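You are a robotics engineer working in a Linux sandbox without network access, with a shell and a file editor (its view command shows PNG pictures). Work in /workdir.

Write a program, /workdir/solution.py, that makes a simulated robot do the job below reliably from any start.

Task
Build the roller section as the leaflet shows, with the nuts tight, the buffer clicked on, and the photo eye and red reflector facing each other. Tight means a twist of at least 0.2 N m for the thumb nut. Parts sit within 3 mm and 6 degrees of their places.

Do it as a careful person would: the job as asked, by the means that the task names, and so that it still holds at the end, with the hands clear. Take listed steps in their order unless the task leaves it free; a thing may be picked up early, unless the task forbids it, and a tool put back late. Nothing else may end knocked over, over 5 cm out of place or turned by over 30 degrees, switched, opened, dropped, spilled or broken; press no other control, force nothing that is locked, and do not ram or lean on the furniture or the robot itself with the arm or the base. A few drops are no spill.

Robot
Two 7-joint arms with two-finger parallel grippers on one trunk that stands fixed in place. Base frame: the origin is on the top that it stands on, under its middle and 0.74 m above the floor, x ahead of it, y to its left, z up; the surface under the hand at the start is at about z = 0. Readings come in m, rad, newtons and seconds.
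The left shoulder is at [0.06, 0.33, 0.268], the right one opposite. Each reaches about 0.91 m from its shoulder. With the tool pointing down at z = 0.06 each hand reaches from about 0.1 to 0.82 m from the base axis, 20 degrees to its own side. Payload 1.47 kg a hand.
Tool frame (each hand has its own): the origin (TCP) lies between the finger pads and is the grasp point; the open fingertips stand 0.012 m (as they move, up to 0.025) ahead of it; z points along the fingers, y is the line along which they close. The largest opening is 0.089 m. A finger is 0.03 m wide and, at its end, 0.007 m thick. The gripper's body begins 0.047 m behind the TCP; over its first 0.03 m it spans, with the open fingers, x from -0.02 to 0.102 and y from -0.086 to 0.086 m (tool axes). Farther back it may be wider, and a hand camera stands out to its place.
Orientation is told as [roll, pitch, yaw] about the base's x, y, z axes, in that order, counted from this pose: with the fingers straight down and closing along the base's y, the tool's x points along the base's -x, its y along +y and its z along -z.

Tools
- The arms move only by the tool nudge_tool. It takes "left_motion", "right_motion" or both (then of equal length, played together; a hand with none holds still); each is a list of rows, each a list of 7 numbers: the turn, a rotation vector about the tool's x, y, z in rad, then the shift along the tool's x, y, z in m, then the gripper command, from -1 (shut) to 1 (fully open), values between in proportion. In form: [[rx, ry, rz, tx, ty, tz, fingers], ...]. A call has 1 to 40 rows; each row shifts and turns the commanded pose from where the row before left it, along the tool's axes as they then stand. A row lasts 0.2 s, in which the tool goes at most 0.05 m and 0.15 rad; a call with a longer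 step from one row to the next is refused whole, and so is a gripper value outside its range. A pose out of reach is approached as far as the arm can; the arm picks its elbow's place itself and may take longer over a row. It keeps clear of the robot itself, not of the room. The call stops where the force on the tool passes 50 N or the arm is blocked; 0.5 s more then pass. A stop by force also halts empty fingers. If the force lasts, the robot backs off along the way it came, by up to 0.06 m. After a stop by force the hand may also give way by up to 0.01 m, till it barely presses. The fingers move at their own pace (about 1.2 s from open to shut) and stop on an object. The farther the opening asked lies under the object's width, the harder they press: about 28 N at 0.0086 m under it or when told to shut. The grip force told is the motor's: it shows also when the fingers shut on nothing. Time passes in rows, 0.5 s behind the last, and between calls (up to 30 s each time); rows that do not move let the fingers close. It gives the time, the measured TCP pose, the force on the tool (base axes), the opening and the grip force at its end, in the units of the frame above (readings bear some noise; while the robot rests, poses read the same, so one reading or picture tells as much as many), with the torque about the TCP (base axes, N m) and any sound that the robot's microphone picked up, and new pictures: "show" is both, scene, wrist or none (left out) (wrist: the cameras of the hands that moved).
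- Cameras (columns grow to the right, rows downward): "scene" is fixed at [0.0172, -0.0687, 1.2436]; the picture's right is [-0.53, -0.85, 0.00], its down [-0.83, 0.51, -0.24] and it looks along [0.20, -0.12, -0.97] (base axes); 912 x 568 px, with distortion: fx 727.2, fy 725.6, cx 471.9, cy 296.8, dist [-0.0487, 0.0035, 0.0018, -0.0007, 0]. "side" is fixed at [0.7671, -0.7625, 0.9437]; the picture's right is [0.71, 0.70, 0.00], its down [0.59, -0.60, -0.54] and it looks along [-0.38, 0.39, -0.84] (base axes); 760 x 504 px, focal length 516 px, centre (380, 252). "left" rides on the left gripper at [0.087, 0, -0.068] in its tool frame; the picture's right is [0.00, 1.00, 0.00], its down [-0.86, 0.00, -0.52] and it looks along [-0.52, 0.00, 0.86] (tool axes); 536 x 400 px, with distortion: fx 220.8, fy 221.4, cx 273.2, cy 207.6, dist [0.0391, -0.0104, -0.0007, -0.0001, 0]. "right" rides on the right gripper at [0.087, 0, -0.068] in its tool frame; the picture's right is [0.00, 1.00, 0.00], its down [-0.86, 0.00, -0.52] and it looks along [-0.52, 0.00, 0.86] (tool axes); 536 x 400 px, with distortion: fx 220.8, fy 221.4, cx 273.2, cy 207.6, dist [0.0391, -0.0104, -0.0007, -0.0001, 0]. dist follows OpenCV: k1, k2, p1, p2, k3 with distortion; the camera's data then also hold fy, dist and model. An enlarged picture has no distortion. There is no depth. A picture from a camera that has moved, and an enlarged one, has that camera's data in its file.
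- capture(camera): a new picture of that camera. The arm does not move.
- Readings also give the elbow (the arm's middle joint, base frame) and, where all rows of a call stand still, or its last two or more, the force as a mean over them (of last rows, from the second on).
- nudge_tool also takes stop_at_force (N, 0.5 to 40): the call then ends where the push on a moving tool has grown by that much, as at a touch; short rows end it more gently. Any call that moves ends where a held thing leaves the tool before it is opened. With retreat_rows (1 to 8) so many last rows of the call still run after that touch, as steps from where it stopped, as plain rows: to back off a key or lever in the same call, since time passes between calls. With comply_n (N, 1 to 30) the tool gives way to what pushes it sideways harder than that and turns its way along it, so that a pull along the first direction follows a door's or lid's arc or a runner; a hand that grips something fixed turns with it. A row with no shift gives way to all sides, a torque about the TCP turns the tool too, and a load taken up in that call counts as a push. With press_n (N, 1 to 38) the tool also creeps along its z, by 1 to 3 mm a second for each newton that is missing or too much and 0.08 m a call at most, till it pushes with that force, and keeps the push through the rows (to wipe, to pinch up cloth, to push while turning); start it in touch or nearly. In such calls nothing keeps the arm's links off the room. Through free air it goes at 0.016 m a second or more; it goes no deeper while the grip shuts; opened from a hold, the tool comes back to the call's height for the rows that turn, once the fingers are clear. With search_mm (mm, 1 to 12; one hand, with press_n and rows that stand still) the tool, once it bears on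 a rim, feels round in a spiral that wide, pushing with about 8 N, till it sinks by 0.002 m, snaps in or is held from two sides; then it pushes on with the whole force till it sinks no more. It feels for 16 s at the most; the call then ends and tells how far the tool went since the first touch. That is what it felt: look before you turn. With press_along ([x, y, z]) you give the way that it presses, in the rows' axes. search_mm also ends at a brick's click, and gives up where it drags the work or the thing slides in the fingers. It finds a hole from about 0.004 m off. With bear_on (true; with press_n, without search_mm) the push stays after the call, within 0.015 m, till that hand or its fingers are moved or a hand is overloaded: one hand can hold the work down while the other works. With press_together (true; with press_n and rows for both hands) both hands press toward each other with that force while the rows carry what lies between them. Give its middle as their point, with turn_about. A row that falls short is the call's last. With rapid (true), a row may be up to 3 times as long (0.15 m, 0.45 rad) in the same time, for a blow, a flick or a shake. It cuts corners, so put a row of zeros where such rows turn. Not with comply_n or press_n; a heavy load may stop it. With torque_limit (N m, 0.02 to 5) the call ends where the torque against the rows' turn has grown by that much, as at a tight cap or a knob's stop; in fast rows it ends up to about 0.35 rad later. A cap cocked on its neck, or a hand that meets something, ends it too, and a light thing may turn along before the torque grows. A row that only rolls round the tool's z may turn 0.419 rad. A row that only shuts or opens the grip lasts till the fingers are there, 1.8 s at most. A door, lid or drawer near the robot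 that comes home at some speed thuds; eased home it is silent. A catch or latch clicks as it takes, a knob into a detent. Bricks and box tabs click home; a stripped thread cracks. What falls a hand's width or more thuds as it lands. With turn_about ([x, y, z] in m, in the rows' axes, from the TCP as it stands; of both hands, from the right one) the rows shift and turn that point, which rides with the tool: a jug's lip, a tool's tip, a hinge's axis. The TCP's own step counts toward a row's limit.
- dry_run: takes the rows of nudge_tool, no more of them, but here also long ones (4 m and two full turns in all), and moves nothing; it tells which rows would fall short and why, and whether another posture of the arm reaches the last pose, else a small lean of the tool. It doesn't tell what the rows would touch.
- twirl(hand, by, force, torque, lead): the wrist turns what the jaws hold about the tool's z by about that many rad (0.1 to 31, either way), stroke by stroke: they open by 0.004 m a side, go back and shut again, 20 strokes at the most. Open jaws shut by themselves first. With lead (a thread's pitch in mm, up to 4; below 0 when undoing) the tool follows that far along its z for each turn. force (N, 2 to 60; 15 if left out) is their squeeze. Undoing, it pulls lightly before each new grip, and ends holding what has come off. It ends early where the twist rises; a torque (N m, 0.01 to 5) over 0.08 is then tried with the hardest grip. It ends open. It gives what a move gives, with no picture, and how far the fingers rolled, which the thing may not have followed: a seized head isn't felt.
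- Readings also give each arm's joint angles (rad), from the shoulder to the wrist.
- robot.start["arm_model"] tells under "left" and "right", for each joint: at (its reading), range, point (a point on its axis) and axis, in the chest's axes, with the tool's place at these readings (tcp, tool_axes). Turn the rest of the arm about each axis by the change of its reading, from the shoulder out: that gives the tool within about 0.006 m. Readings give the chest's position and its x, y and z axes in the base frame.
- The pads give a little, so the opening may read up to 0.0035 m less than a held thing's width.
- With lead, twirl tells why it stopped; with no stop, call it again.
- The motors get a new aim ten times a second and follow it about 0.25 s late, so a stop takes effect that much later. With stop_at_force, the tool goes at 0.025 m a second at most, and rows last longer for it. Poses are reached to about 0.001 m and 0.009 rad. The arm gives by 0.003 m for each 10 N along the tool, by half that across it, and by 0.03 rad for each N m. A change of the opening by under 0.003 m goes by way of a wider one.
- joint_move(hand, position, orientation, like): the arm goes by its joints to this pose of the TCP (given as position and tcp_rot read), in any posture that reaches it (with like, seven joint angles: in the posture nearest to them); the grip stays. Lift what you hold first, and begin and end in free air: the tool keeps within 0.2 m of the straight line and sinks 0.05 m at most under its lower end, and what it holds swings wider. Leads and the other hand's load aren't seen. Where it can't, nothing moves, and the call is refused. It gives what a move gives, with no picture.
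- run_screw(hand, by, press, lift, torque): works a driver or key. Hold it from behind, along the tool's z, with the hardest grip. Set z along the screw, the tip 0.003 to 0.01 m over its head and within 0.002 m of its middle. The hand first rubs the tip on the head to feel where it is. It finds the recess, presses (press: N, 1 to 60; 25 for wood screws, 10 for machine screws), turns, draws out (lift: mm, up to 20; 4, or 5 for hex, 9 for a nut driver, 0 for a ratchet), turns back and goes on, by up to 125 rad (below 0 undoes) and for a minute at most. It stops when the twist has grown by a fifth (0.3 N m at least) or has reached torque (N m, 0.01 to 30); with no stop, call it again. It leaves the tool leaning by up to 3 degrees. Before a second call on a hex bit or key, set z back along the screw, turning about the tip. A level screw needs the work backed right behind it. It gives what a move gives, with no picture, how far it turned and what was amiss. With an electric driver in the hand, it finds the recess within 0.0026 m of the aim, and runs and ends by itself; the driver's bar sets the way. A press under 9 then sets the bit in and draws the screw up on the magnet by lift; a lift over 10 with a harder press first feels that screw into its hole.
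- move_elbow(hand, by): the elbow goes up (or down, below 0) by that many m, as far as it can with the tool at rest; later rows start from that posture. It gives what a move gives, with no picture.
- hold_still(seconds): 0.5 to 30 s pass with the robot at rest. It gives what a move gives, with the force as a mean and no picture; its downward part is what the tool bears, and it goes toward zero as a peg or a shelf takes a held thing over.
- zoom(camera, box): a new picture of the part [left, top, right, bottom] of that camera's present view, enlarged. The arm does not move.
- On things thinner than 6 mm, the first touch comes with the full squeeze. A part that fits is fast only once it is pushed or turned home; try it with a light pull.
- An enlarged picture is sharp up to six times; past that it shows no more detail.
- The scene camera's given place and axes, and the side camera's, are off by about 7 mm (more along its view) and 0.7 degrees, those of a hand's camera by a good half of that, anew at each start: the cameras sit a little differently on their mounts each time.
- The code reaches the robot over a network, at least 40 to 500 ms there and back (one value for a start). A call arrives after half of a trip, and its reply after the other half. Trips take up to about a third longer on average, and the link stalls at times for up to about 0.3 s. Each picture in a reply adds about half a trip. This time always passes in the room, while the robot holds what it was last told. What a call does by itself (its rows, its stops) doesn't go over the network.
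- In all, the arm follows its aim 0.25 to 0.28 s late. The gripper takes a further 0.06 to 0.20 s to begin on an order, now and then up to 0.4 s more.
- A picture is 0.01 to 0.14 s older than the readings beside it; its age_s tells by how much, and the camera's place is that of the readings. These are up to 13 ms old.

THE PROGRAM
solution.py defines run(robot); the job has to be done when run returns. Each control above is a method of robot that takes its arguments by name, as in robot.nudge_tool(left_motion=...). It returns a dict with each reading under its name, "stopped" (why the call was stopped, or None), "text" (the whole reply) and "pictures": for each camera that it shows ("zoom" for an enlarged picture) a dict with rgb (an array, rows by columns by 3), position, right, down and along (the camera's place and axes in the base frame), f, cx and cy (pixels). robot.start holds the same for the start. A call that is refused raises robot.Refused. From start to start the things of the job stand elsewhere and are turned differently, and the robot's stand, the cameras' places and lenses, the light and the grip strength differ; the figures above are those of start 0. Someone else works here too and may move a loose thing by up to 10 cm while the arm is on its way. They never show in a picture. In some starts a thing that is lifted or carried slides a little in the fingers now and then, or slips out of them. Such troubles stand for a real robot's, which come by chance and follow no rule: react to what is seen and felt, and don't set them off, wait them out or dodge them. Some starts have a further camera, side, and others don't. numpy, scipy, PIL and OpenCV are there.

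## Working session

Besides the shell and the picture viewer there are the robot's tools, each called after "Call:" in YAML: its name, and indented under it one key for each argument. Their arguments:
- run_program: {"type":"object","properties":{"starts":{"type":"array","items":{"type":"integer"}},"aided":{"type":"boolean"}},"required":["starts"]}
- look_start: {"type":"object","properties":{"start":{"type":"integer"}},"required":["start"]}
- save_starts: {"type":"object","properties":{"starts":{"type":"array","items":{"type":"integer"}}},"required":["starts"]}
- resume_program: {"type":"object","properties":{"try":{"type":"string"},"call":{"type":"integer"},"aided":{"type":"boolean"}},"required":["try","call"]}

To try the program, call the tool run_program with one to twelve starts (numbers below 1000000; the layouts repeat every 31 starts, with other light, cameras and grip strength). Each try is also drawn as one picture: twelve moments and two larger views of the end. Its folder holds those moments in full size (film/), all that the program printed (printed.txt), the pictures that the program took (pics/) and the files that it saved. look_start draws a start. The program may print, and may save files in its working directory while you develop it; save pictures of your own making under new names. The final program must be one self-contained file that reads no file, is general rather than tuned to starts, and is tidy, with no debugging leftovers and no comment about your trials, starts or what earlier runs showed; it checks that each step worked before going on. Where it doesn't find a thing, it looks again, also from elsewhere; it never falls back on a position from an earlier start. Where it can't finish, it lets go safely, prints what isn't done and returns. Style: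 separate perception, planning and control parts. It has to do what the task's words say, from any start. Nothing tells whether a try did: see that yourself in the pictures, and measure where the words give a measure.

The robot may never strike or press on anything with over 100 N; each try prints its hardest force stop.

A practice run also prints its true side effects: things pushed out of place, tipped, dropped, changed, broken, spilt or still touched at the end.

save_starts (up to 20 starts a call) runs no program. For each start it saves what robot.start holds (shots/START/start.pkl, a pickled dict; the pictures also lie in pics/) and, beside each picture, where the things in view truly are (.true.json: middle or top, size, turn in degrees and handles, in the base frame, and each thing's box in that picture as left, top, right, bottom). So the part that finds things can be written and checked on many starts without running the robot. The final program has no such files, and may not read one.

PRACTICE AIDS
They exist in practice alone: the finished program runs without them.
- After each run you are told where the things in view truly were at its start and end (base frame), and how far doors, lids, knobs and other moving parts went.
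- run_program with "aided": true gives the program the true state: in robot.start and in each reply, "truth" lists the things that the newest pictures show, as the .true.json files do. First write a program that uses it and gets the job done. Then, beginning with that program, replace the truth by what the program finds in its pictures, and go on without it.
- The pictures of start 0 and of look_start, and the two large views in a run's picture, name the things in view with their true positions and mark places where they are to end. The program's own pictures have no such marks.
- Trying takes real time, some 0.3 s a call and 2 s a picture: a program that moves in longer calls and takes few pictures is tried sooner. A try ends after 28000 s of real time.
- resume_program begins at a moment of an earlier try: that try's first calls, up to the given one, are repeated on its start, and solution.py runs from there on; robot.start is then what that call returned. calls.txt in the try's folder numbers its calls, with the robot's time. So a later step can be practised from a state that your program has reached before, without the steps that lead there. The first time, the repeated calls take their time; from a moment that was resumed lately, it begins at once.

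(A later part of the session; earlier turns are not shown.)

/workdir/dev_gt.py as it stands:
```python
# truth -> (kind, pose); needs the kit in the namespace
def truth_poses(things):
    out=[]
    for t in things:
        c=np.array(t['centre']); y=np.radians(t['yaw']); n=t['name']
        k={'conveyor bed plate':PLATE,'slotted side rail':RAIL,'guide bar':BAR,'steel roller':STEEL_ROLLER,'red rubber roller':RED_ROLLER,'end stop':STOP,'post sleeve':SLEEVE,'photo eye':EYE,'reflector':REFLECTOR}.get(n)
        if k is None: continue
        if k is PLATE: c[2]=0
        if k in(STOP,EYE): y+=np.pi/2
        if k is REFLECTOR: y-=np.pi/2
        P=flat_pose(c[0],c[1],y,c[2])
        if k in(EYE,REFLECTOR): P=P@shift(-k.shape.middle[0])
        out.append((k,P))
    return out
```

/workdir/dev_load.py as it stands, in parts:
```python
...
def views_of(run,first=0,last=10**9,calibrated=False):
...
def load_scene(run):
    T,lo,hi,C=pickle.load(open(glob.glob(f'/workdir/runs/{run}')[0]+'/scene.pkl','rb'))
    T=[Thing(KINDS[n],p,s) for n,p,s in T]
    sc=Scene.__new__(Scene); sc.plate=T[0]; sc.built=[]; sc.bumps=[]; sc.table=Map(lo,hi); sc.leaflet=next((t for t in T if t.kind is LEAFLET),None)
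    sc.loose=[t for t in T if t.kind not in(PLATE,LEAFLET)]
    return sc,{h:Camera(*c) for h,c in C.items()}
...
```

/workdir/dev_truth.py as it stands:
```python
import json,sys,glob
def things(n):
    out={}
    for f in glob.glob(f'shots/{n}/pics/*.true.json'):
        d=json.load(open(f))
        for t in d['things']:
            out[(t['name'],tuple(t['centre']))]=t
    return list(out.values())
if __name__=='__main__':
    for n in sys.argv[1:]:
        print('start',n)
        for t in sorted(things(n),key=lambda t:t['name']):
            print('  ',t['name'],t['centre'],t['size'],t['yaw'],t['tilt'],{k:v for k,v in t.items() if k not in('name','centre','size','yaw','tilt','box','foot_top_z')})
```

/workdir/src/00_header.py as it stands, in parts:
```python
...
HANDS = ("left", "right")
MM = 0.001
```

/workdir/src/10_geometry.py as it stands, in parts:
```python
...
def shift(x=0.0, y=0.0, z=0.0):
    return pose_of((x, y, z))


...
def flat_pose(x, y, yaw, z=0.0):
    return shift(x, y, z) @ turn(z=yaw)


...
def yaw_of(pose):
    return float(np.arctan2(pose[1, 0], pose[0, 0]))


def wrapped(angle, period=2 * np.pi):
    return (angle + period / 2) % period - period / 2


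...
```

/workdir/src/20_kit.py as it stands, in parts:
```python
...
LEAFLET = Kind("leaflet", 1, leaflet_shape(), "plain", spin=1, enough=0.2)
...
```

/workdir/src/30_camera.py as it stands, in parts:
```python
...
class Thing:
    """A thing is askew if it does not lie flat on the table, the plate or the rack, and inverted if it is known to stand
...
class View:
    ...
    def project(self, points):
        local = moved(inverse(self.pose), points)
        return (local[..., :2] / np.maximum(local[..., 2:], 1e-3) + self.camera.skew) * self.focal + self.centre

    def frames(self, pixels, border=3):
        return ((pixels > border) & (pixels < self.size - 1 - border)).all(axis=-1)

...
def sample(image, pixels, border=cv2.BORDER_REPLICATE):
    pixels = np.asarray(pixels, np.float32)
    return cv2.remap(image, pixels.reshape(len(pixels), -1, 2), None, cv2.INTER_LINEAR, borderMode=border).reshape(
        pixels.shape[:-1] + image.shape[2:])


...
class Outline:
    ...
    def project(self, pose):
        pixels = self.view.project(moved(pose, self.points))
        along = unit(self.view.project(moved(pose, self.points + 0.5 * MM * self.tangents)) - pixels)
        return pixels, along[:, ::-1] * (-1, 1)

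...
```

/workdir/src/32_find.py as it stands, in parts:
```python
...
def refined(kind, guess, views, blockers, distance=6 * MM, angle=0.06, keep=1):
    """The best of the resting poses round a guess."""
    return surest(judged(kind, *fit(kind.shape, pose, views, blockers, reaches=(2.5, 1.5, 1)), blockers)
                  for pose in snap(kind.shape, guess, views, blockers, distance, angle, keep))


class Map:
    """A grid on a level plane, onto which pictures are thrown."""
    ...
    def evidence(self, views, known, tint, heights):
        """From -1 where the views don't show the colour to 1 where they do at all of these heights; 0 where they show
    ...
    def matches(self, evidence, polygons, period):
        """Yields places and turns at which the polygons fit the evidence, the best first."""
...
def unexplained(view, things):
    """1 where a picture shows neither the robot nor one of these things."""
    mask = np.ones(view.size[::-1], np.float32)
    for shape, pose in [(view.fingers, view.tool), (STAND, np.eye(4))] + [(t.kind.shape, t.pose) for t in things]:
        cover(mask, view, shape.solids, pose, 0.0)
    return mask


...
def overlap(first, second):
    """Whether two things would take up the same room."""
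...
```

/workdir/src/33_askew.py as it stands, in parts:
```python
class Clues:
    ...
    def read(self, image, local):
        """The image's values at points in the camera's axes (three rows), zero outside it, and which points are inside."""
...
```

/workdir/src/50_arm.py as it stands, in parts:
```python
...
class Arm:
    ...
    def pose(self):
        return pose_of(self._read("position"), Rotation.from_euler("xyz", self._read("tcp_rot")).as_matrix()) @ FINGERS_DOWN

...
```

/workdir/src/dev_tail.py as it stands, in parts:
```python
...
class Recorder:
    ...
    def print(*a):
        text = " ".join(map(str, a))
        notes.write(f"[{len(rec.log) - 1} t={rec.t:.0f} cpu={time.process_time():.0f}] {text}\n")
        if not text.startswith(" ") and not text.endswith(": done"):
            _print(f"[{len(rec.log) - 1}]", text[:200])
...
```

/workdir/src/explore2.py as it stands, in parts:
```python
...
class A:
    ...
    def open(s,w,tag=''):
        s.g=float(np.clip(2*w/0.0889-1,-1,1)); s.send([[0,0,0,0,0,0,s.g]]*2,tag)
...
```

View /tmp/s.png

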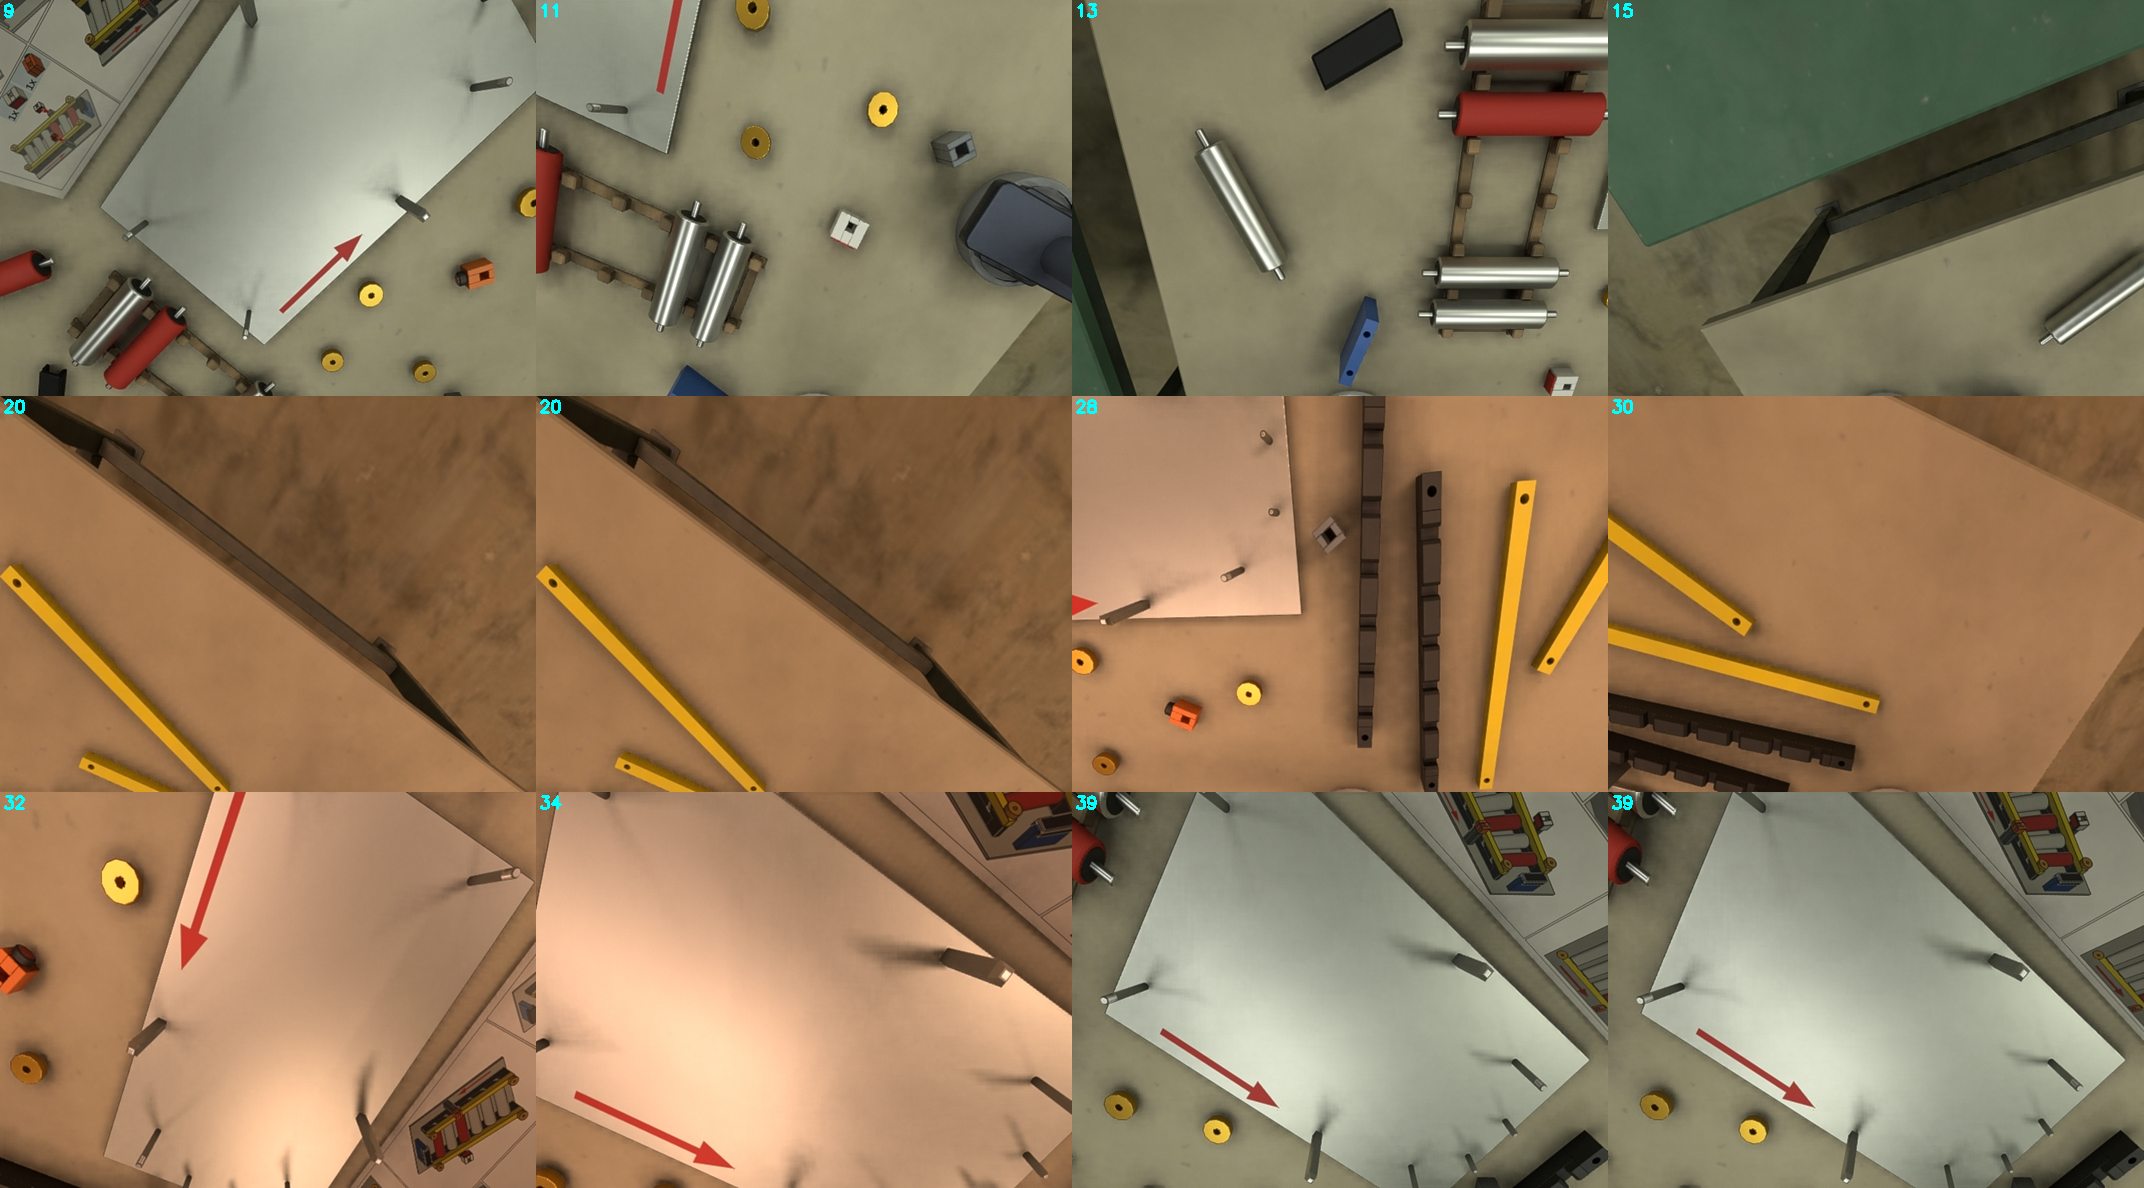

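```bash
cd /workdir && cat src/30_camera.py; grep -n -i -B1 -A12 "leaflet" src/20_kit.py | head -80
```

```text
# ======================================================================================================================
# Perception: pictures, and how well a shape in a pose explains them
# ======================================================================================================================

BEIGE = np.array([1.03, 1.0, 0.81])
LIKELY, SURE = 0.35, 0.55
BRIGHTEST = 65535


def band(values, low, high, soft):
    return np.clip(np.minimum(values - low, high - values) / soft + 0.5, 0.0, 1.0)


TINTS = {
    "plain": lambda hue, sat, val: band(sat, -1, 0.155, 0.04),
    "steel": lambda hue, sat, val: np.maximum(band(sat, -1, 0.17, 0.04),
                                              band(val, 0, 0.55, 0.2) * band(sat, -1, 0.45, 0.1)),
    "shiny": lambda hue, sat, val: band(sat, -1, 0.19, 0.04) * band(val, 0.5, 9, 0.2),
    "grey": lambda hue, sat, val: band(sat, -1, 0.175, 0.04) * band(val, 0.22, 0.9, 0.12),
    "white": lambda hue, sat, val: band(sat, -1, 0.16, 0.04) * band(val, 0.6, 9, 0.2),
    "black": lambda hue, sat, val: band(val, -1, 0.55, 0.12) * band(sat, -1, 0.5, 0.1),
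    "red": lambda hue, sat, val: band((hue + 60) % 360, 40, 75, 5) * band(sat, 0.4, 2, 0.15),
    "orange": lambda hue, sat, val: band(hue, 15, 35, 5) * band(sat, 0.48, 2, 0.12),
    "wood": lambda hue, sat, val: band(hue, 24, 43, 5) * band(sat, 0.3, 0.6, 0.06),
    "gold": lambda hue, sat, val: band(hue, 36, 72, 5) * band(sat + 0.25 * np.clip(val - 1, 0, 1), 0.48, 2, 0.1),
    "yellow": lambda hue, sat, val: band(hue, 46, 68, 5) * band(sat, 0.42, 2, 0.1),
    "blue": lambda hue, sat, val: band(hue, 190, 245, 15) * band(sat, 0.22, 2, 0.1),
    "table": lambda hue, sat, val: band(hue, 42, 60, 5) * band(sat, 0.165, 0.29, 0.03),
}


@dataclass(eq=False)
class Camera:
    """A hand's camera: where it sits on the tool, how its picture is shifted, and how it renders the table's colour."""
    mount: np.ndarray = field(default_factory=CAMERA_MOUNT.copy)
    skew: np.ndarray = field(default_factory=lambda: np.zeros(2))
    table_colour: np.ndarray = field(default_factory=BEIGE.copy)


@dataclass(eq=False)
class Thing:
    """A thing is askew if it does not lie flat on the table, the plate or the rack, and inverted if it is known to stand
    upside down though it looks the same that way."""
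    kind: Kind
    pose: np.ndarray
    score: float = 1.0
    askew: bool = False
    inverted: bool = False

    def resembles(self, thing):
        gaps = [gap(self.pose @ same, thing.pose) for same in self.kind.symmetries]
        return self.kind is thing.kind and any(distance < 5 * MM and angle < 0.3 for distance, angle in gaps)


class View:
    """An enlarged picture from a hand's camera, with the tool's pose and opening at that moment."""

    def __init__(self, picture, camera, tool, opening):
        self.rgb, self.camera, self.tool = picture["rgb"], camera, tool
        self.focal, self.centre = picture["f"], np.array([picture["cx"], picture["cy"]]) - 0.5
        self.fingers = finger_shape(2 * round(opening / MM / 2))
        self.size = np.array(self.rgb.shape[1::-1])
        self._grain = None, None

    @property
    def pose(self):
        return self.tool @ self.camera.mount

    @property
    def eye(self):
        return self.pose[:3, 3]

    def project(self, points):
        local = moved(inverse(self.pose), points)
        return (local[..., :2] / np.maximum(local[..., 2:], 1e-3) + self.camera.skew) * self.focal + self.centre

    def frames(self, pixels, border=3):
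        return ((pixels > border) & (pixels < self.size - 1 - border)).all(axis=-1)

    def pixel_size(self, point):
        return max(moved(inverse(self.pose), point)[2], 0.05) / self.focal

    def sees(self, points, blockers=()):
        """Which points are in the picture and not behind the fingers, the robot's stand or the given things."""
        seen = self.frames(self.project(points))
        if not seen.any():
            return seen
        shapes, poses = zip((self.fingers, self.tool), (STAND, np.eye(4)), *((t.kind.shape, t.pose) for t in blockers))
        poses, eye = np.array(poses), self.eye
        middles = np.einsum("nij,nj->ni", poses[:, :3, :3], [shape.middle for shape in shapes]) + poses[:, :3, 3] - eye
        asides = (middles * middles).sum(axis=1) - (unit(points[seen] - eye) @ middles.T).max(axis=0) ** 2
        for shape, pose, aside in zip(shapes, poses, asides):
            if aside < shape.radius ** 2 and seen.any():
                back = inverse(pose)
                seen[seen] = ~shape.hides(moved(back, points[seen]), moved(back, eye), 0.0)
        return seen

    @cached_property
    def light(self):
        """The picture in proportion to the light, up to BRIGHTEST."""
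        return cv2.GaussianBlur((BRIGHTEST * (np.arange(256) / 255) ** 2.2).astype(np.uint16)[self.rgb], (0, 0), 0.6)

    @cached_property
    def directions(self):
        picture = cv2.GaussianBlur(np.log(self.rgb + np.float32(25)), (0, 0), 0.8)
        dx, dy = (cv2.Sobel(picture, cv2.CV_32F, *order, scale=1 / 8) for order in ((1, 0), (0, 1)))
        steps = np.dstack([(dx * dx - dy * dy).mean(axis=2), 2 * (dx * dy).mean(axis=2)])
        return steps / (np.linalg.norm(steps, axis=2, keepdims=True) + 0.02 ** 2)

    def grain(self, blur):
        """The edges as a field of doubled directions, so that a blurred copy still tells an edge's direction."""
        if self._grain[0] != blur:
            self._grain = blur, cv2.GaussianBlur(self.directions, (0, 0), max(0.8, 0.6 * blur))
        return self._grain[1]

    @cached_property
    def colours(self):
        """Hue in degrees, saturation, and brightness against the table's, with the camera's cast taken out."""
        balanced = cv2.GaussianBlur(self.rgb.astype(np.float32), (0, 0), 1.0) + 1
        balanced *= (BEIGE / self.camera.table_colour).astype(np.float32)
        hue, saturation, value = cv2.split(cv2.cvtColor(balanced, cv2.COLOR_RGB2HSV))
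        table = value[(np.abs(hue - 50) < 20) & (np.abs(saturation - 0.21) < 0.05)]
        value /= np.clip(np.percentile(table, 65) if table.size > 5000 else 150, 90, 230)
        return np.array([hue, saturation, value], np.float16)

    def tint(self, name, points=None):
        """How much each pixel, or the pixel of each of these points, looks like this colour, from 0 to 1."""
        colours = self.colours
        if points is not None:
            columns, rows = np.clip(np.round(self.project(points)), 0, self.size - 1).astype(int).T
            colours = colours[:, rows, columns]
        return TINTS[name](*colours.astype(np.float32))


def sample(image, pixels, border=cv2.BORDER_REPLICATE):
    pixels = np.asarray(pixels, np.float32)
    return cv2.remap(image, pixels.reshape(len(pixels), -1, 2), None, cv2.INTER_LINEAR, borderMode=border).reshape(
        pixels.shape[:-1] + image.shape[2:])


def doubled(normals):
    """Directions in a picture with their angles doubled, so that opposite ones are the same."""
    return np.stack([normals[..., 0] ** 2 - normals[..., 1] ** 2, 2 * normals.prod(axis=-1)], axis=-1)


def balance(camera, views):
    """Takes the most common pale yellowish colour in front of the robot as the table's."""
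    spots = np.array(list(itertools.product(np.arange(0.1, 0.55, 0.01), np.arange(-0.45, 0.45, 0.01), [0.0])))
    colours = np.vstack([sample(cv2.blur(view.rgb, (5, 5)), pixels[view.frames(pixels)]) for view in views
                         for pixels in [view.project(spots)] if view.frames(pixels).any()]) + 1.0
    ratios = np.log(colours / colours[:, 1:2])
    ratios = ratios[(colours[:, 1] > 70) & (np.abs(ratios - np.log(BEIGE)).max(axis=1) < 0.25)]
    mode = np.array([np.median(ratios[:, 0]), 0.0, np.percentile(ratios[:, 2], 30)])
    for width in (0.06, 0.04, 0.03, 0.03):
        mode = np.average(ratios, axis=0, weights=np.exp(-0.5 * ((ratios - mode) ** 2).sum(axis=1) / width ** 2) + 1e-12)
    camera.table_colour = np.exp(mode)


class Outline:
    """The edge points of a shape that one view should show, and where the picture has edges near them."""

    def __init__(self, view, shape, pose, blockers, most):
        self.view = view
        eye = moved(inverse(pose), view.eye)
        sight = eye - shape.edge_points
        first, second = (shape.first * sight).sum(axis=1) > 0, (shape.second * sight).sum(axis=1) > 0
        chosen = np.flatnonzero((first ^ second) | (first & second & shape.sharp))
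        chosen = chosen[::max(1, int(view.frames(view.project(moved(pose, shape.edge_points[chosen]))).sum()) // most)]
        chosen = chosen[~shape.hides(shape.edge_points[chosen], eye, -0.2 * MM)]
        weights = np.where((first ^ second)[chosen], 1.0, 0.5) * shape.edge_weights[chosen]
        seen = view.sees(moved(pose, shape.edge_points[chosen]), blockers)
        self.share = weights[seen].sum() / max(weights.sum(), 1.0)
        self.points, self.tangents = shape.edge_points[chosen[seen]], shape.tangents[chosen[seen]]
        self.weights = weights[seen]

    def project(self, pose):
        pixels = self.view.project(moved(pose, self.points))
        along = unit(self.view.project(moved(pose, self.points + 0.5 * MM * self.tangents)) - pixels)
        return pixels, along[:, ::-1] * (-1, 1)

    def match(self, pose, reach):
        """Looks across each edge, within this distance, for the nearest clear step in the picture."""
        pixels, self.normals = self.project(pose)
        self.pixel = self.view.pixel_size(moved(pose, self.points.mean(axis=0)))
        self.reach = float(np.clip(reach / self.pixel, 2.0, 16.0))
        offsets = np.arange(-np.ceil(self.reach) - 1.5, np.ceil(self.reach) + 1.6, 0.5)
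        line = pixels[:, None] + offsets[:, None] * self.normals[:, None]
        sideways = (self.normals[:, ::-1] * (1, -1))[:, None]
        profile = sum(sample(self.view.light, line + side * sideways) / BRIGHTEST for side in (-1.2, 0, 1.2)) / 3
        step = np.sqrt(((profile[:, 4:] - profile[:, :-4]) ** 2).mean(axis=2))
        contrast = step / ((profile[:, 4:] + profile[:, :-4]).mean(axis=2) / 2 + 0.02)
        offsets = offsets[2:-2]
        peaks = (step[:, 1:-1] >= step[:, :-2]) & (step[:, 1:-1] > step[:, 2:])
        clear = peaks * (contrast ** 2 / (contrast ** 2 + 0.12 ** 2))[:, 1:-1]
        best = (clear * np.exp(-(offsets[1:-1] / self.reach) ** 2)).argmax(axis=1)
        rows = np.arange(len(pixels))
        before, at, after = (step[rows, best + k] for k in range(3))
        found = offsets[best + 1] + np.clip(0.25 * (before - after) / np.minimum(before - 2 * at + after, -1e-9), -0.5, 0.5)
        self.targets = (pixels * self.normals).sum(axis=1) + found
        directions = unit(sample(self.view.directions, pixels + found[:, None] * self.normals))
        aligned = (directions * doubled(self.normals)).sum(axis=1)
        self.clear = clear[rows, best] * np.clip(0.2 + 1.2 * aligned, 0.0, 1.0)

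    def equations(self, pose):
        """The misses in pixels, their weights, and their slopes along shifts of the points in the camera's frame."""
        local = moved(inverse(self.view.pose) @ pose, self.points)
        misses = (self.view.project(moved(pose, self.points)) * self.normals).sum(axis=1) - self.targets
        depth = np.maximum(local[:, 2:], 1e-3)
        inward = -(self.normals * local[:, :2] / depth).sum(axis=1)
        slopes = np.column_stack([self.normals, inward]) * self.view.focal / depth
        noise = max(0.5, 0.3 * MM / self.pixel, self.reach / 4)
        weights = self.weights * self.clear / (noise ** 2 + misses ** 2) / max(1.0, len(misses) / 40) ** 0.5
        return misses, weights, slopes, local

    def pose_slopes(self, pose, slopes, axes):
        """The slopes along the thing's shifts and turns about these axes through its origin."""
        slopes = slopes @ self.view.pose[:3, :3].T @ axes
        return np.column_stack([slopes, np.cross(self.points @ pose[:3, :3].T @ axes, slopes)])

    def support(self, pose):
        """The share of the outline that lies on edges of the picture."""
        self.match(pose, 1.2 * MM)
        misses = self.equations(pose)[0]
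        near = np.exp(-0.5 * (misses / max(0.9, 0.6 * MM / self.pixel)) ** 2)
        return float(np.average(self.clear * near, weights=self.weights))


def outlines(shape, pose, views, blockers, most=3, points=260):
    """The outlines in those views that show the most of the shape."""
    corners = moved(pose, shape.face_points[::max(1, len(shape.face_points) // 40)])
    framed = sorted(views, key=lambda view: -view.frames(view.project(corners)).mean())
    found = [Outline(view, shape, pose, blockers, points) for view in framed[:most]
             if view.frames(view.project(corners)).any()]
    return [outline for outline in found if len(outline.points) >= 10 and outline.share > 0.08]


def nudged(pose, values, axes):
    return pose_of(pose[:3, 3] + axes @ values[:3], turn(*axes @ values[3:])[:3, :3] @ pose[:3, :3])


def resting(distance=10 * MM, angle=0.3):
    """How freely a thing that stands on something level may differ from a guess: three shifts and three turns."""
    return np.array([distance, distance, 1e-6, 1e-6, 1e-6, angle])


def fit(shape, guess, views, blockers=(), freedom=resting(), axes=np.eye(3), reaches=(4, 2.5, 1.5, 1)):
    """The pose near the guess in which the shape's edges best meet the pictures', and its outlines there."""
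    values, pose, lines = np.zeros(6), guess, []
    for index, reach in enumerate(reaches):
        if index % 2 == 0:
            lines = outlines(shape, pose, views, blockers)
        for line in lines:
            line.match(pose, reach * MM)
        for _ in range(2):
            matrix, vector = np.eye(6), -values / freedom
            for line in lines:
                misses, weights, slopes, _ = line.equations(pose)
                slopes = line.pose_slopes(pose, slopes, axes) * freedom
                matrix, vector = matrix + slopes.T @ (slopes * weights[:, None]), vector - slopes.T @ (weights * misses)
            values = values + np.linalg.solve(matrix, vector) * freedom
            pose = nudged(guess, values, axes)
    return pose, lines


2-# ======================================================================================================================
3:# The kit: shapes in millimetres, and the places that the leaflet gives them
4-# ======================================================================================================================
5-
6-UP = np.array([0.0, 0.0, 1.0])
7-PLATE_TOP, STUD_TOP, PIN_TOP, POST_TOP = 10, 77, 41, 91
8-RAIL_MIDDLE, RAIL_SIDE, HOLE_REACH = -16.5, 70, 145
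9-SLOTS = tuple(46 * (k - 2.5) for k in range(6))
10-STUDS = tuple((RAIL_MIDDLE + end * HOLE_REACH, side * RAIL_SIDE) for end in (-1, 1) for side in (1, -1))
11-POST_AT, POST_SIDE, PIN_AT, PIN_SIDE = 29.5, 98, 166.5, 25
12-ARROW = np.array([(-137, -99.5), (-47, -99.5), (-47, -107), (-17, -96.5), (-47, -86), (-47, -93.5), (-137, -93.5)]) * MM
13-ARROW_OUTLINE = [(np.array([(x, y, 10.3 * MM) for x, y in ARROW]), UP)]
14-SQUARE = dict(sides=4, phase=np.pi / 4)
15-
--
73-
74:def leaflet_shape():
75-    """The board leans back along x from its lower edge, over a flat foot."""
76-    return Shape([box((0, 300), 420, (-3, 0), "plain").placed(BOARD), box((0, 200), 420, (0, 3))], step=6 * MM)
77-
78-
79-def spins(count):
80-    return [turn(z=2 * np.pi * k / count) for k in range(count)]
81-
82-
83-FLIP = turn(x=np.pi)
84-ON_SIDE, ON_END = [turn(x=np.pi / 2)], [turn(y=np.pi / 2)]
85-
86-
--
117-PLATE = Kind("bed plate", 1, plate_shape(), "plain", spin=1, enough=0.3)
118:LEAFLET = Kind("leaflet", 1, leaflet_shape(), "plain", spin=1, enough=0.2)
119-RACK = Kind("roller rack", 1, rack_shape(), "wood", enough=0.3, clarity=0.7)
120-LONG_OFFSETS, ROLLER_OFFSETS = (0.0, 0.023, -0.023, 0.046, -0.046), (0.0, 0.014, -0.014, 0.028, -0.028)
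121-RAIL = Kind("side rail", 2, rail_shape(), "black", fallen=(*ON_SIDE, FLIP), depth=11 * MM, offsets=LONG_OFFSETS)
122-BAR = Kind("guide bar", 2, Shape([box(316, 16, 18, "yellow")], holes((-HOLE_REACH, HOLE_REACH), 4, 9, sides=12), 3 * MM),
123-           "yellow", flips=True, fallen=(*ON_SIDE,), depth=1 * MM, offsets=LONG_OFFSETS)
124-STEEL_ROLLER = Kind("steel roller", 4, roller_shape("steel"), "steel", depth=11 * MM, offsets=ROLLER_OFFSETS, clarity=0.75)
125-HIGHLIGHT = (box(120, 18, (-4, 16), "shiny"), box(152, 6, 8, "shiny"))
126-RED_ROLLER = Kind("red roller", 2, roller_shape("red"), "red", depth=11 * MM, offsets=ROLLER_OFFSETS, clarity=0.85)
127-ROLLER_CORE = Kind("roller core", 0, Shape([lying(lathe(0, 0, [(-60, 10), (60, 10)], sides=12))]), "")
128-NUT = Kind("thumb nut", 4,
129-           Shape([lathe(0, 0, [(-2, 12.8), (8, 12.8)], "gold"), lathe(0, 0, [(-8, 7.75), (-2, 7.75)], "gold")],
130-                 holes((0,), 3.3, 8, sides=12), 1.5 * MM),
--
167-
168:def leaflet_steps():
169:    """The leaflet's steps in their order. The plate's x runs along its arrow, which lies on its side of negative y."""
170-    def steps(kind, entry, *places):
171-        return [Step(kind.name + (f" {number}" if len(places) > 1 else ""), kind,
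172-                     flat_pose(x * MM, y * MM, np.radians(yaw), z * MM), entry * MM)
173-                for number, (x, y, z, yaw) in enumerate(places, 1)]
174-
175-    order = (STEEL_ROLLER, STEEL_ROLLER, STEEL_ROLLER, RED_ROLLER, STEEL_ROLLER, RED_ROLLER)
176-    slots = [flat_pose((RAIL_MIDDLE + slot) * MM, 0, np.pi / 2, 38 * MM) for slot in SLOTS]
177-    return (*steps(RAIL, STUD_TOP - PLATE_TOP, (RAIL_MIDDLE, RAIL_SIDE, 28, 0), (RAIL_MIDDLE, -RAIL_SIDE, 28, 0)),
178-            *(Step(f"{kind.name} in slot {k + 1}", kind, slots[k], 24 * MM) for k, kind in enumerate(order)),
179-            *steps(BAR, STUD_TOP - 46, (RAIL_MIDDLE, RAIL_SIDE, 55, 0), (RAIL_MIDDLE, -RAIL_SIDE, 55, 0)),
180-            *steps(NUT, STUD_TOP - 64, *((x, y, 72, 0) for x, y in STUDS)),
181-            *steps(STOP, PIN_TOP - PLATE_TOP, (PIN_AT, 0, 41, 90)),
--
187-
188:STEPS = leaflet_steps()
189-
190-
191-@lru_cache(maxsize=None)
192-def assembly_kind(steps):
193-    """The plate with these steps' parts on it, as one thing."""
194-    solids = PLATE.shape.solids + [solid.placed(step.place) for step in steps for solid in step.kind.shape.solids]
195-    return Kind("assembly", 1, Shape(solids, ARROW_OUTLINE, step=4 * MM), "", spin=1, enough=0.1)
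196-
197-
```

```bash
cd /workdir && cat > /tmp/t2.py <<'E'
exec(open('/workdir/dev_load.py').read())
run=sys.argv[1]
cams,V=views_of(run,0,30,True)
sc,_=load_scene(run); plate=sc.plate; table=sc.table
print([v.n for v in V], {h:c.table_colour for h,c in cams.items()})
area = Map((0.25, table.low[1]), (1.0, table.high[1]), 6 * MM)
covered = -area.evidence(V, [plate], "table", [0.0])
cv2.imwrite('/tmp/s.png',cv2.resize(((covered+1)*127).astype(np.uint8),None,fx=4,fy=4))
foot = LEAFLET.shape.solids[1].points[:, :2]
for seed in itertools.islice(area.matches(covered, [foot - foot.mean(axis=0)], np.pi),25):
    guess = flat_pose(*seed[:2, 3], wrapped(yaw_of(seed), np.pi)) @ shift(*-foot.mean(axis=0))
    t0=time.time()
    ok=abs(yaw_of(guess)) < 0.8 and not overlap(plate, Thing(LEAFLET, guess))
    r=refined(LEAFLET, guess, V, [plate], 14 * MM, 0.05)
    print(guess[:2,3],round(yaw_of(guess),2),ok,round(r.score,2),r.pose[:2,3],round(yaw_of(r.pose),2),round(time.time()-t0,2))
E
./py /tmp/t2.py 026_start52
```

```text
[5, 7, 9, 11, 13, 15, 20, 22, 24, 26, 28, 30] {'left': array([1.04, 1.  , 0.79]), 'right': array([1.28, 1.  , 0.79])}
[ 0.44 -0.55] -1.53 False 0.0 [ 0.43 -0.55] -1.58 0.12
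[ 0.26 -0.57] 0.0 True 0.0 [ 0.27 -0.57] -0.0 0.08
[ 0.41 -0.75] 1.53 False 0.0 [ 0.42 -0.75] 1.57 0.05
[ 0.51 -0.49] 1.46 False 0.0 [ 0.51 -0.49] 1.51 0.06
[ 0.46 -0.55] -1.53 False 0.0 [ 0.45 -0.55] -1.57 0.07
[ 0.25 -0.54] 0.0 True 0.0 [ 0.27 -0.54] 0.03 0.06
[ 0.54 -0.49] 1.46 False 0.0 [ 0.53 -0.49] 1.51 0.05
[ 0.53 -0.53] 0.0 True 0.0 [ 0.53 -0.54] -0.01 0.04
[ 0.25 -0.64] 0.08 True 0.0 [ 0.27 -0.65] 0.07 0.05
[ 0.52 -0.49] -0.08 True 0.0 [ 0.5  -0.49] -0.12 0.04
[ 0.57 -0.5 ] 1.46 False 0.0 [ 0.57 -0.49] 1.43 0.05
[ 0.44 -0.77] 1.46 False 0.0 [ 0.42 -0.77] 1.47 0.05
[ 0.38 -0.56] -1.46 False 0.0 [ 0.4  -0.57] -1.48 0.05
[ 0.41 -0.77] 1.46 False 0.0 [ 0.39 -0.76] 1.51 0.05
[ 0.23 -0.58] 0.08 True 0.0 [ 0.23 -0.57] 0.03 0.05
[ 0.51 -0.47] 1.3 False 0.0 [ 0.51 -0.47] 1.32 0.05
[ 0.51 -0.49] -0.46 True 0.0 [ 0.5 -0.5] -0.38 0.04
[ 0.25 -0.6 ] 0.0 True 0.0 [ 0.27 -0.59] 0.05 0.05
[ 0.54 -0.43] 0.38 True 0.0 [ 0.52 -0.42] 0.38 0.06
[ 0.23 -0.55] 0.08 True 0.0 [ 0.24 -0.55] 0.03 0.06
[ 0.52 -0.35] -1.3 False 0.0 [ 0.51 -0.36] -1.35 0.02
[ 0.6  -0.51] 1.46 False 0.0 [ 0.58 -0.49] 1.5 0.05
[ 0.38 -0.74] 1.53 False 0.0 [ 0.38 -0.75] 1.57 0.05
[ 0.55 -0.53] 0.08 True 0.0 [ 0.53 -0.54] 0.02 0.03
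[ 0.39 -0.79] 1.23 False 0.0 [ 0.39 -0.8 ] 1.26 0.04
```

View /tmp/s.png

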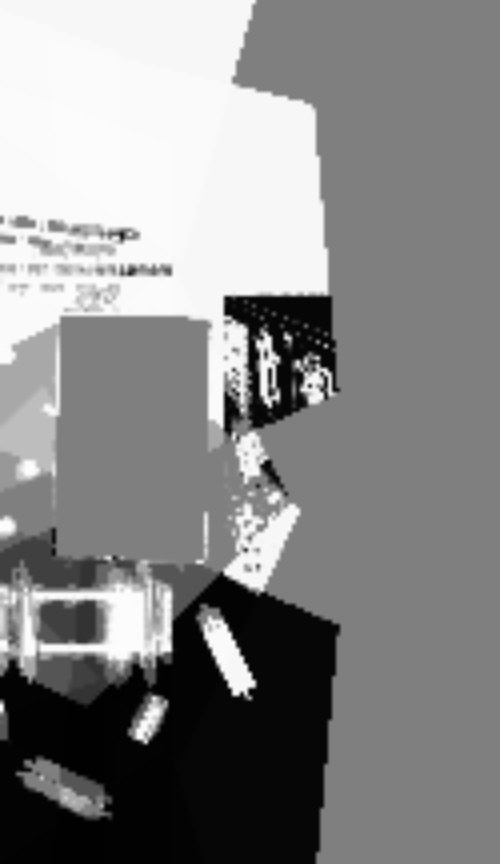

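```bash
cd /workdir && ls shots | tr '\n' ' '; ls runs | tr '\n' ' ' | cut -c1-3000; cat > /tmp/t3.py <<'E'
exec(open('/workdir/dev_load.py').read())
out={}
for r in sorted(glob.glob('/workdir/runs/02[2-6]_start*')):
    run=os.path.basename(r)
    if not os.path.exists(r+'/scene.pkl'): continue
    cams,V=views_of(run,0,31)
    sc,C=load_scene(run)
    for h in HANDS:
        views=[v for v in V if v.hand==h][:6]
        spots = np.array(list(itertools.product(np.arange(0.1, 0.55, 0.01), np.arange(-0.45, 0.45, 0.01), [0.0])))
        cols=[];tab=[]
        for v in views:
            p=v.project(spots); f=v.frames(p)
            if f.any():
                cols.append(sample(cv2.blur(v.rgb,(5,5)),p[f]))
                m=cv2.erode(unexplained(v,sc.things),np.ones((15,15),np.uint8)); tab.append(sample(m,p[f])>0.99)
        cols=np.vstack(cols)+1.0; tab=np.concatenate(tab)
        ratios=np.log(cols/cols[:,1:2])
        true=np.exp(np.median(ratios[tab],axis=0))
        out[run,h]=(cols,tab)
        print(run,h,'true',true,'old',C[h].table_colour,'table share',round(tab.mean(),2),'G',np.median(cols[tab,1]), 'spread',np.percentile(ratios[tab],[25,75],axis=0).T[[0,2]]@[-1,1])
pickle.dump(out,open('/tmp/cols.pkl','wb'))
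E
./py /tmp/t3.py
```

```text
0 1 10 11 12 13 14 15 16 17 18 19 2 20 21 22 23 24 25 26 27 28 29 3 30 4 5 6 7 8 9 003_start5 004_start5 005_start5 006_start5 007_start5 008_start5 009_start5 010_start5 011_start5 012_start5 013_start0 013_start1 013_start12 013_start2 013_start3 013_start4 013_start6 013_start7 014_start5 014_start8 014_start9 015_start1 015_start2 015_start5 015_start9 016_start10 016_start11 016_start2 016_start5 016_start7 016_start9 017_start13 017_start14 017_start15 017_start16 017_start17 017_start18 017_start19 017_start20 017_start3 017_start4 017_start6 017_start8 018_start13 018_start14 018_start15 018_start16 018_start18 018_start3 018_start4 018_start8 019_start21 019_start22 019_start23 019_start24 019_start25 019_start26 019_start27 019_start28 020_start0 020_start1 020_start29 020_start30 021_start31 021_start32 021_start33 021_start34 021_start35 021_start36 021_start37 021_start38 022_start41 022_start43 022_start46 022_start48 022_start53 022_start54 022_start60 022_start62 023_start39 023_start40 023_start42 023_start44 023_start45 023_start47 023_start50 023_start51 024_start39 024_start50 025_start39 025_start40 025_start42 025_start44 025_start45 025_start47 026_start49 026_start52 026_start55 026_start56 026_start57 026_start58 026_start59 026_start61 
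022_start41 left true [1.06 1.   0.77] old [1.06 1.   0.77] table share 0.51 G 131.0 spread [0.01 0.01]
022_start41 right true [1.1  1.   0.74] old [1.1  1.   0.74] table share 0.36 G 122.0 spread [0.01 0.02]
022_start43 left true [1.13 1.   0.75] old [1.13 1.   0.75] table share 0.59 G 123.0 spread [0.01 0.01]
022_start43 right true [1.13 1.   0.75] old [1.13 1.   0.76] table share 0.39 G 127.0 spread [0.01 0.02]
022_start46 left true [1.05 1.   0.8 ] old [1.06 1.   0.8 ] table share 0.61 G 127.0 spread [0.01 0.01]
022_start46 right true [0.99 1.   0.81] old [1.   1.   0.81] table share 0.37 G 162.0 spread [0.01 0.01]
022_start48 left true [1.12 1.   0.76] old [1.12 1.   0.76] table share 0.51 G 139.0 spread [0.01 0.01]
022_start48 right true [1.12 1.   0.75] old [1.13 1.   0.75] table share 0.38 G 129.0 spread [0.01 0.02]
022_start53 left true [1.07 1.   0.79] old [1.07 1.   0.79] table share 0.64 G 127.0 spread [0.01 0.01]
022_start53 right true [1.04 1.   0.79] old [1.04 1.   0.79] table share 0.41 G 133.0 spread [0.01 0.01]
022_start54 left true [1.07 1.   0.79] old [1.07 1.   0.79] table share 0.62 G 132.0 spread [0.01 0.01]
022_start54 right true [1.07 1.   0.77] old [1.08 1.   0.77] table share 0.41 G 128.0 spread [0.01 0.01]
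022_start60 left true [1.06 1.   0.79] old [1.06 1.   0.79] table share 0.6 G 127.0 spread [0.01 0.01]
022_start60 right true [1.07 1.   0.79] old [1.07 1.   0.79] table share 0.4 G 125.0 spread [0.01 0.01]
022_start62 left true [1.05 1.   0.79] old [1.05 1.   0.79] table share 0.6 G 121.0 spread [0.01 0.01]
022_start62 right true [1.09 1.   0.76] old [1.09 1.   0.76] table share 0.35 G 140.0 spread [0.01 0.02]
023_start39 left true [1.1  1.   0.79] old [1.1  1.   0.79] table share 0.44 G 130.0 spread [0.01 0.01]
023_start39 right true [1.1  1.   0.77] old [1.1  1.   0.77] table share 0.38 G 129.0 spread [0.01 0.02]
023_start40 left true [1.02 1.   0.81] old [1.02 1.   0.81] table share 0.48 G 138.0 spread [0.01 0.01]
023_start40 right true [1.04 1.   0.8 ] old [1.04 1.   0.8 ] table share 0.45 G 133.0 spread [0.01 0.02]
023_start42 left true [1.09 1.   0.77] old [1.09 1.   0.77] table share 0.47 G 131.0 spread [0.01 0.02]
023_start42 right true [1.09 1.   0.78] old [1.09 1.   0.78] table share 0.44 G 150.0 spread [0.01 0.02]
023_start44 left true [1.18 1.   0.72] old [1.18 1.   0.72] table share 0.42 G 125.0 spread [0.01 0.01]
023_start44 right true [1.11 1.   0.73] old [1.11 1.   0.73] table share 0.46 G 112.0 spread [0.01 0.02]
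023_start45 left true [0.94 1.   0.83] old [0.94 1.   0.83] table share 0.42 G 136.0 spread [0.01 0.01]
023_start45 right true [1.04 1.   0.79] old [1.04 1.   0.79] table share 0.53 G 130.0 spread [0.01 0.02]
023_start47 left true [1.1  1.   0.73] old [1.11 1.   0.73] table share 0.5 G 131.0 spread [0.01 0.02]
023_start47 right true [1.11 1.   0.74] old [1.11 1.   0.74] table share 0.4 G 143.0 spread [0.01 0.02]
023_start50 left true [1.13 1.   0.77] old [1.13 1.   0.78] table share 0.43 G 116.0 spread [0.01 0.01]
023_start50 right true [1.03 1.   0.81] old [1.03 1.   0.81] table share 0.44 G 125.0 spread [0.01 0.02]
023_start51 left true [1.02 1.   0.82] old [1.03 1.   0.83] table share 0.5 G 131.0 spread [0.01 0.01]
023_start51 right true [1.07 1.   0.8 ] old [1.07 1.   0.8 ] table share 0.36 G 137.0 spread [0.01 0.02]
024_start39 left true [1.1  1.   0.79] old [1.1  1.   0.79] table share 0.43 G 130.0 spread [0.01 0.01]
024_start39 right true [1.1  1.   0.77] old [1.1  1.   0.77] table share 0.38 G 129.0 spread [0.01 0.02]
024_start50 left true [1.13 1.   0.77] old [1.13 1.   0.78] table share 0.43 G 116.0 spread [0.01 0.01]
024_start50 right true [1.03 1.   0.81] old [1.03 1.   0.81] table share 0.44 G 125.0 spread [0.01 0.02]
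025_start39 left true [1.1  1.   0.79] old [1.1  1.   0.79] table share 0.44 G 130.0 spread [0.01 0.01]
025_start39 right true [1.1  1.   0.77] old [1.1  1.   0.77] table share 0.38 G 129.0 spread [0.01 0.02]
025_start40 left true [1.02 1.   0.81] old [1.02 1.   0.81] table share 0.48 G 138.0 spread [0.01 0.01]
025_start40 right true [1.04 1.   0.8 ] old [1.04 1.   0.8 ] table share 0.45 G 133.0 spread [0.01 0.02]
025_start42 left true [1.09 1.   0.77] old [1.09 1.   0.77] table share 0.47 G 131.0 spread [0.01 0.02]
025_start42 right true [1.09 1.   0.78] old [1.09 1.   0.78] table share 0.44 G 150.0 spread [0.01 0.02]
025_start44 left true [1.18 1.   0.72] old [1.18 1.   0.72] table share 0.42 G 125.0 spread [0.01 0.01]
025_start44 right true [1.11 1.   0.73] old [1.11 1.   0.73] table share 0.47 G 112.0 spread [0.01 0.02]
025_start45 left true [0.94 1.   0.83] old [0.94 1.   0.83] table share 0.42 G 136.0 spread [0.01 0.01]
025_start45 right true [1.04 1.   0.79] old [1.04 1.   0.79] table share 0.53 G 131.0 spread [0.01 0.02]
025_start47 left true [1.1  1.   0.73] old [1.11 1.   0.73] table share 0.5 G 131.0 spread [0.01 0.02]
025_start47 right true [1.11 1.   0.74] old [1.11 1.   0.74] table share 0.4 G 142.0 spread [0.01 0.02]
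026_start49 left true [1.06 1.   0.77] old [1.06 1.   0.77] table share 0.43 G 127.0 spread [0.01 0.01]
026_start49 right true [1.07 1.   0.76] old [1.07 1.   0.76] table share 0.39 G 134.0 spread [0.01 0.02]
026_start52 left true [1.04 1.   0.79] old [1.04 1.   0.79] table share 0.53 G 133.0 spread [0.01 0.01]
026_start52 right true [1.37 1.   0.69] old [1.28 1.   0.79] table share 0.41 G 124.0 spread [0.01 0.02]
026_start55 left true [1.07 1.   0.76] old [1.08 1.   0.76] table share 0.45 G 142.0 spread [0.01 0.01]
026_start55 right true [1.09 1.   0.75] old [1.09 1.   0.75] table share 0.49 G 117.0 spread [0.01 0.02]
026_start56 left true [1.13 1.   0.75] old [1.13 1.   0.75] table share 0.42 G 128.0 spread [0.01 0.01]
026_start56 right true [1.1  1.   0.76] old [1.1  1.   0.76] table share 0.5 G 122.0 spread [0.01 0.02]
026_start57 left true [1.11 1.   0.75] old [1.11 1.   0.75] table share 0.48 G 135.0 spread [0.01 0.01]
026_start57 right true [1.06 1.   0.75] old [1.06 1.   0.75] table share 0.4 G 133.0 spread [0.01 0.02]
026_start58 left true [1.05 1.   0.81] old [1.05 1.   0.81] table share 0.35 G 129.0 spread [0.01 0.02]
026_start58 right true [1.03 1.   0.8 ] old [1.03 1.   0.8 ] table share 0.64 G 134.0 spread [0.01 0.02]
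026_start59 left true [1.07 1.   0.77] old [1.07 1.   0.77] table share 0.49 G 148.0 spread [0.01 0.02]
026_start59 right true [1.06 1.   0.81] old [1.07 1.   0.81] table share 0.41 G 145.0 spread [0.01 0.02]
026_start61 left true [1.04 1.   0.8 ] old [1.04 1.   0.8 ] table share 0.5 G 131.0 spread [0.01 0.01]
026_start61 right true [1.02 1.   0.8 ] old [1.02 1.   0.81] table share 0.37 G 136.0 spread [0.01 0.01]
```

Call:
save_starts:
  starts: [1000,1001,1002,1003,1004,1005,1006,1007,1008,1009,1010,1011,1012,1013,1014,1015,1016,1017,1018,1019]

```text
shots/1000: start.pkl, pics/000_scene.true.json, pics/000_right.true.json, pics/000_left.true.json, pics/000_side.true.json
shots/1001: start.pkl, pics/000_scene.true.json, pics/000_right.true.json, pics/000_left.true.json, pics/000_side.true.json
shots/1002: start.pkl, pics/000_scene.true.json, pics/000_right.true.json, pics/000_left.true.json, pics/000_side.true.json
shots/1003: start.pkl, pics/000_scene.true.json, pics/000_right.true.json, pics/000_left.true.json, pics/000_side.true.json
shots/1004: start.pkl, pics/000_scene.true.json, pics/000_right.true.json, pics/000_left.true.json, pics/000_side.true.json
shots/1005: start.pkl, pics/000_scene.true.json, pics/000_right.true.json, pics/000_left.true.json, pics/000_side.true.json
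shots/1006: start.pkl, pics/000_scene.true.json, pics/000_right.true.json, pics/000_left.true.json, pics/000_side.true.json
shots/1007: start.pkl, pics/000_scene.true.json, pics/000_right.true.json, pics/000_left.true.json, pics/000_side.true.json
shots/1008: start.pkl, pics/000_scene.true.json, pics/000_right.true.json, pics/000_left.true.json, pics/000_side.true.json
shots/1009: start.pkl, pics/000_scene.true.json, pics/000_right.true.json, pics/000_left.true.json, pics/000_side.true.json
shots/1010: start.pkl, pics/000_scene.true.json, pics/000_right.true.json, pics/000_left.true.json, pics/000_side.true.json
shots/1011: start.pkl, pics/000_scene.true.json, pics/000_right.true.json, pics/000_left.true.json, pics/000_side.true.json
shots/1012: start.pkl, pics/000_scene.true.json, pics/000_right.true.json, pics/000_left.true.json, pics/000_side.true.json
shots/1013: start.pkl, pics/000_scene.true.json, pics/000_right.true.json, pics/000_left.true.json, pics/000_side.true.json
shots/1014: start.pkl, pics/000_scene.true.json, pics/000_right.true.json, pics/000_left.true.json, pics/000_side.true.json
shots/1015: start.pkl, pics/000_scene.true.json, pics/000_right.true.json, pics/000_left.true.json, pics/000_side.true.json
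shots/1016: start.pkl, pics/000_scene.true.json, pics/000_right.true.json, pics/000_left.true.json, pics/000_side.true.json
shots/1017: start.pkl, pics/000_scene.true.json, pics/000_right.true.json, pics/000_left.true.json, pics/000_side.true.json
shots/1018: start.pkl, pics/000_scene.true.json, pics/000_right.true.json, pics/000_left.true.json, pics/000_side.true.json
shots/1019: start.pkl, pics/000_scene.true.json, pics/000_right.true.json, pics/000_left.true.json, pics/000_side.true.json
```

```bash
cd /workdir; ls shots/1000 shots/1000/pics; cat dev_edit.py
```

```text
shots/1000:
pics
start.pkl

shots/1000/pics:
000_left.json
000_left.png
000_left.true.json
000_right.json
000_right.png
000_right.true.json
000_scene.json
000_scene.png
000_scene.true.json
000_side.json
000_side.png
000_side.true.json
def sub(path,a,b,n=1):
    s=open(path).read(); assert a in s,(path,a); open(path,'w').write(s.replace(a,b) if n==0 else s.replace(a,b,n))
def cut(path,start,end,new):
    s=open(path).read(); a=s.index(start); b=len(s) if end is None else s.index(end,a); open(path,'w').write(s[:a]+new+s[b:])
```

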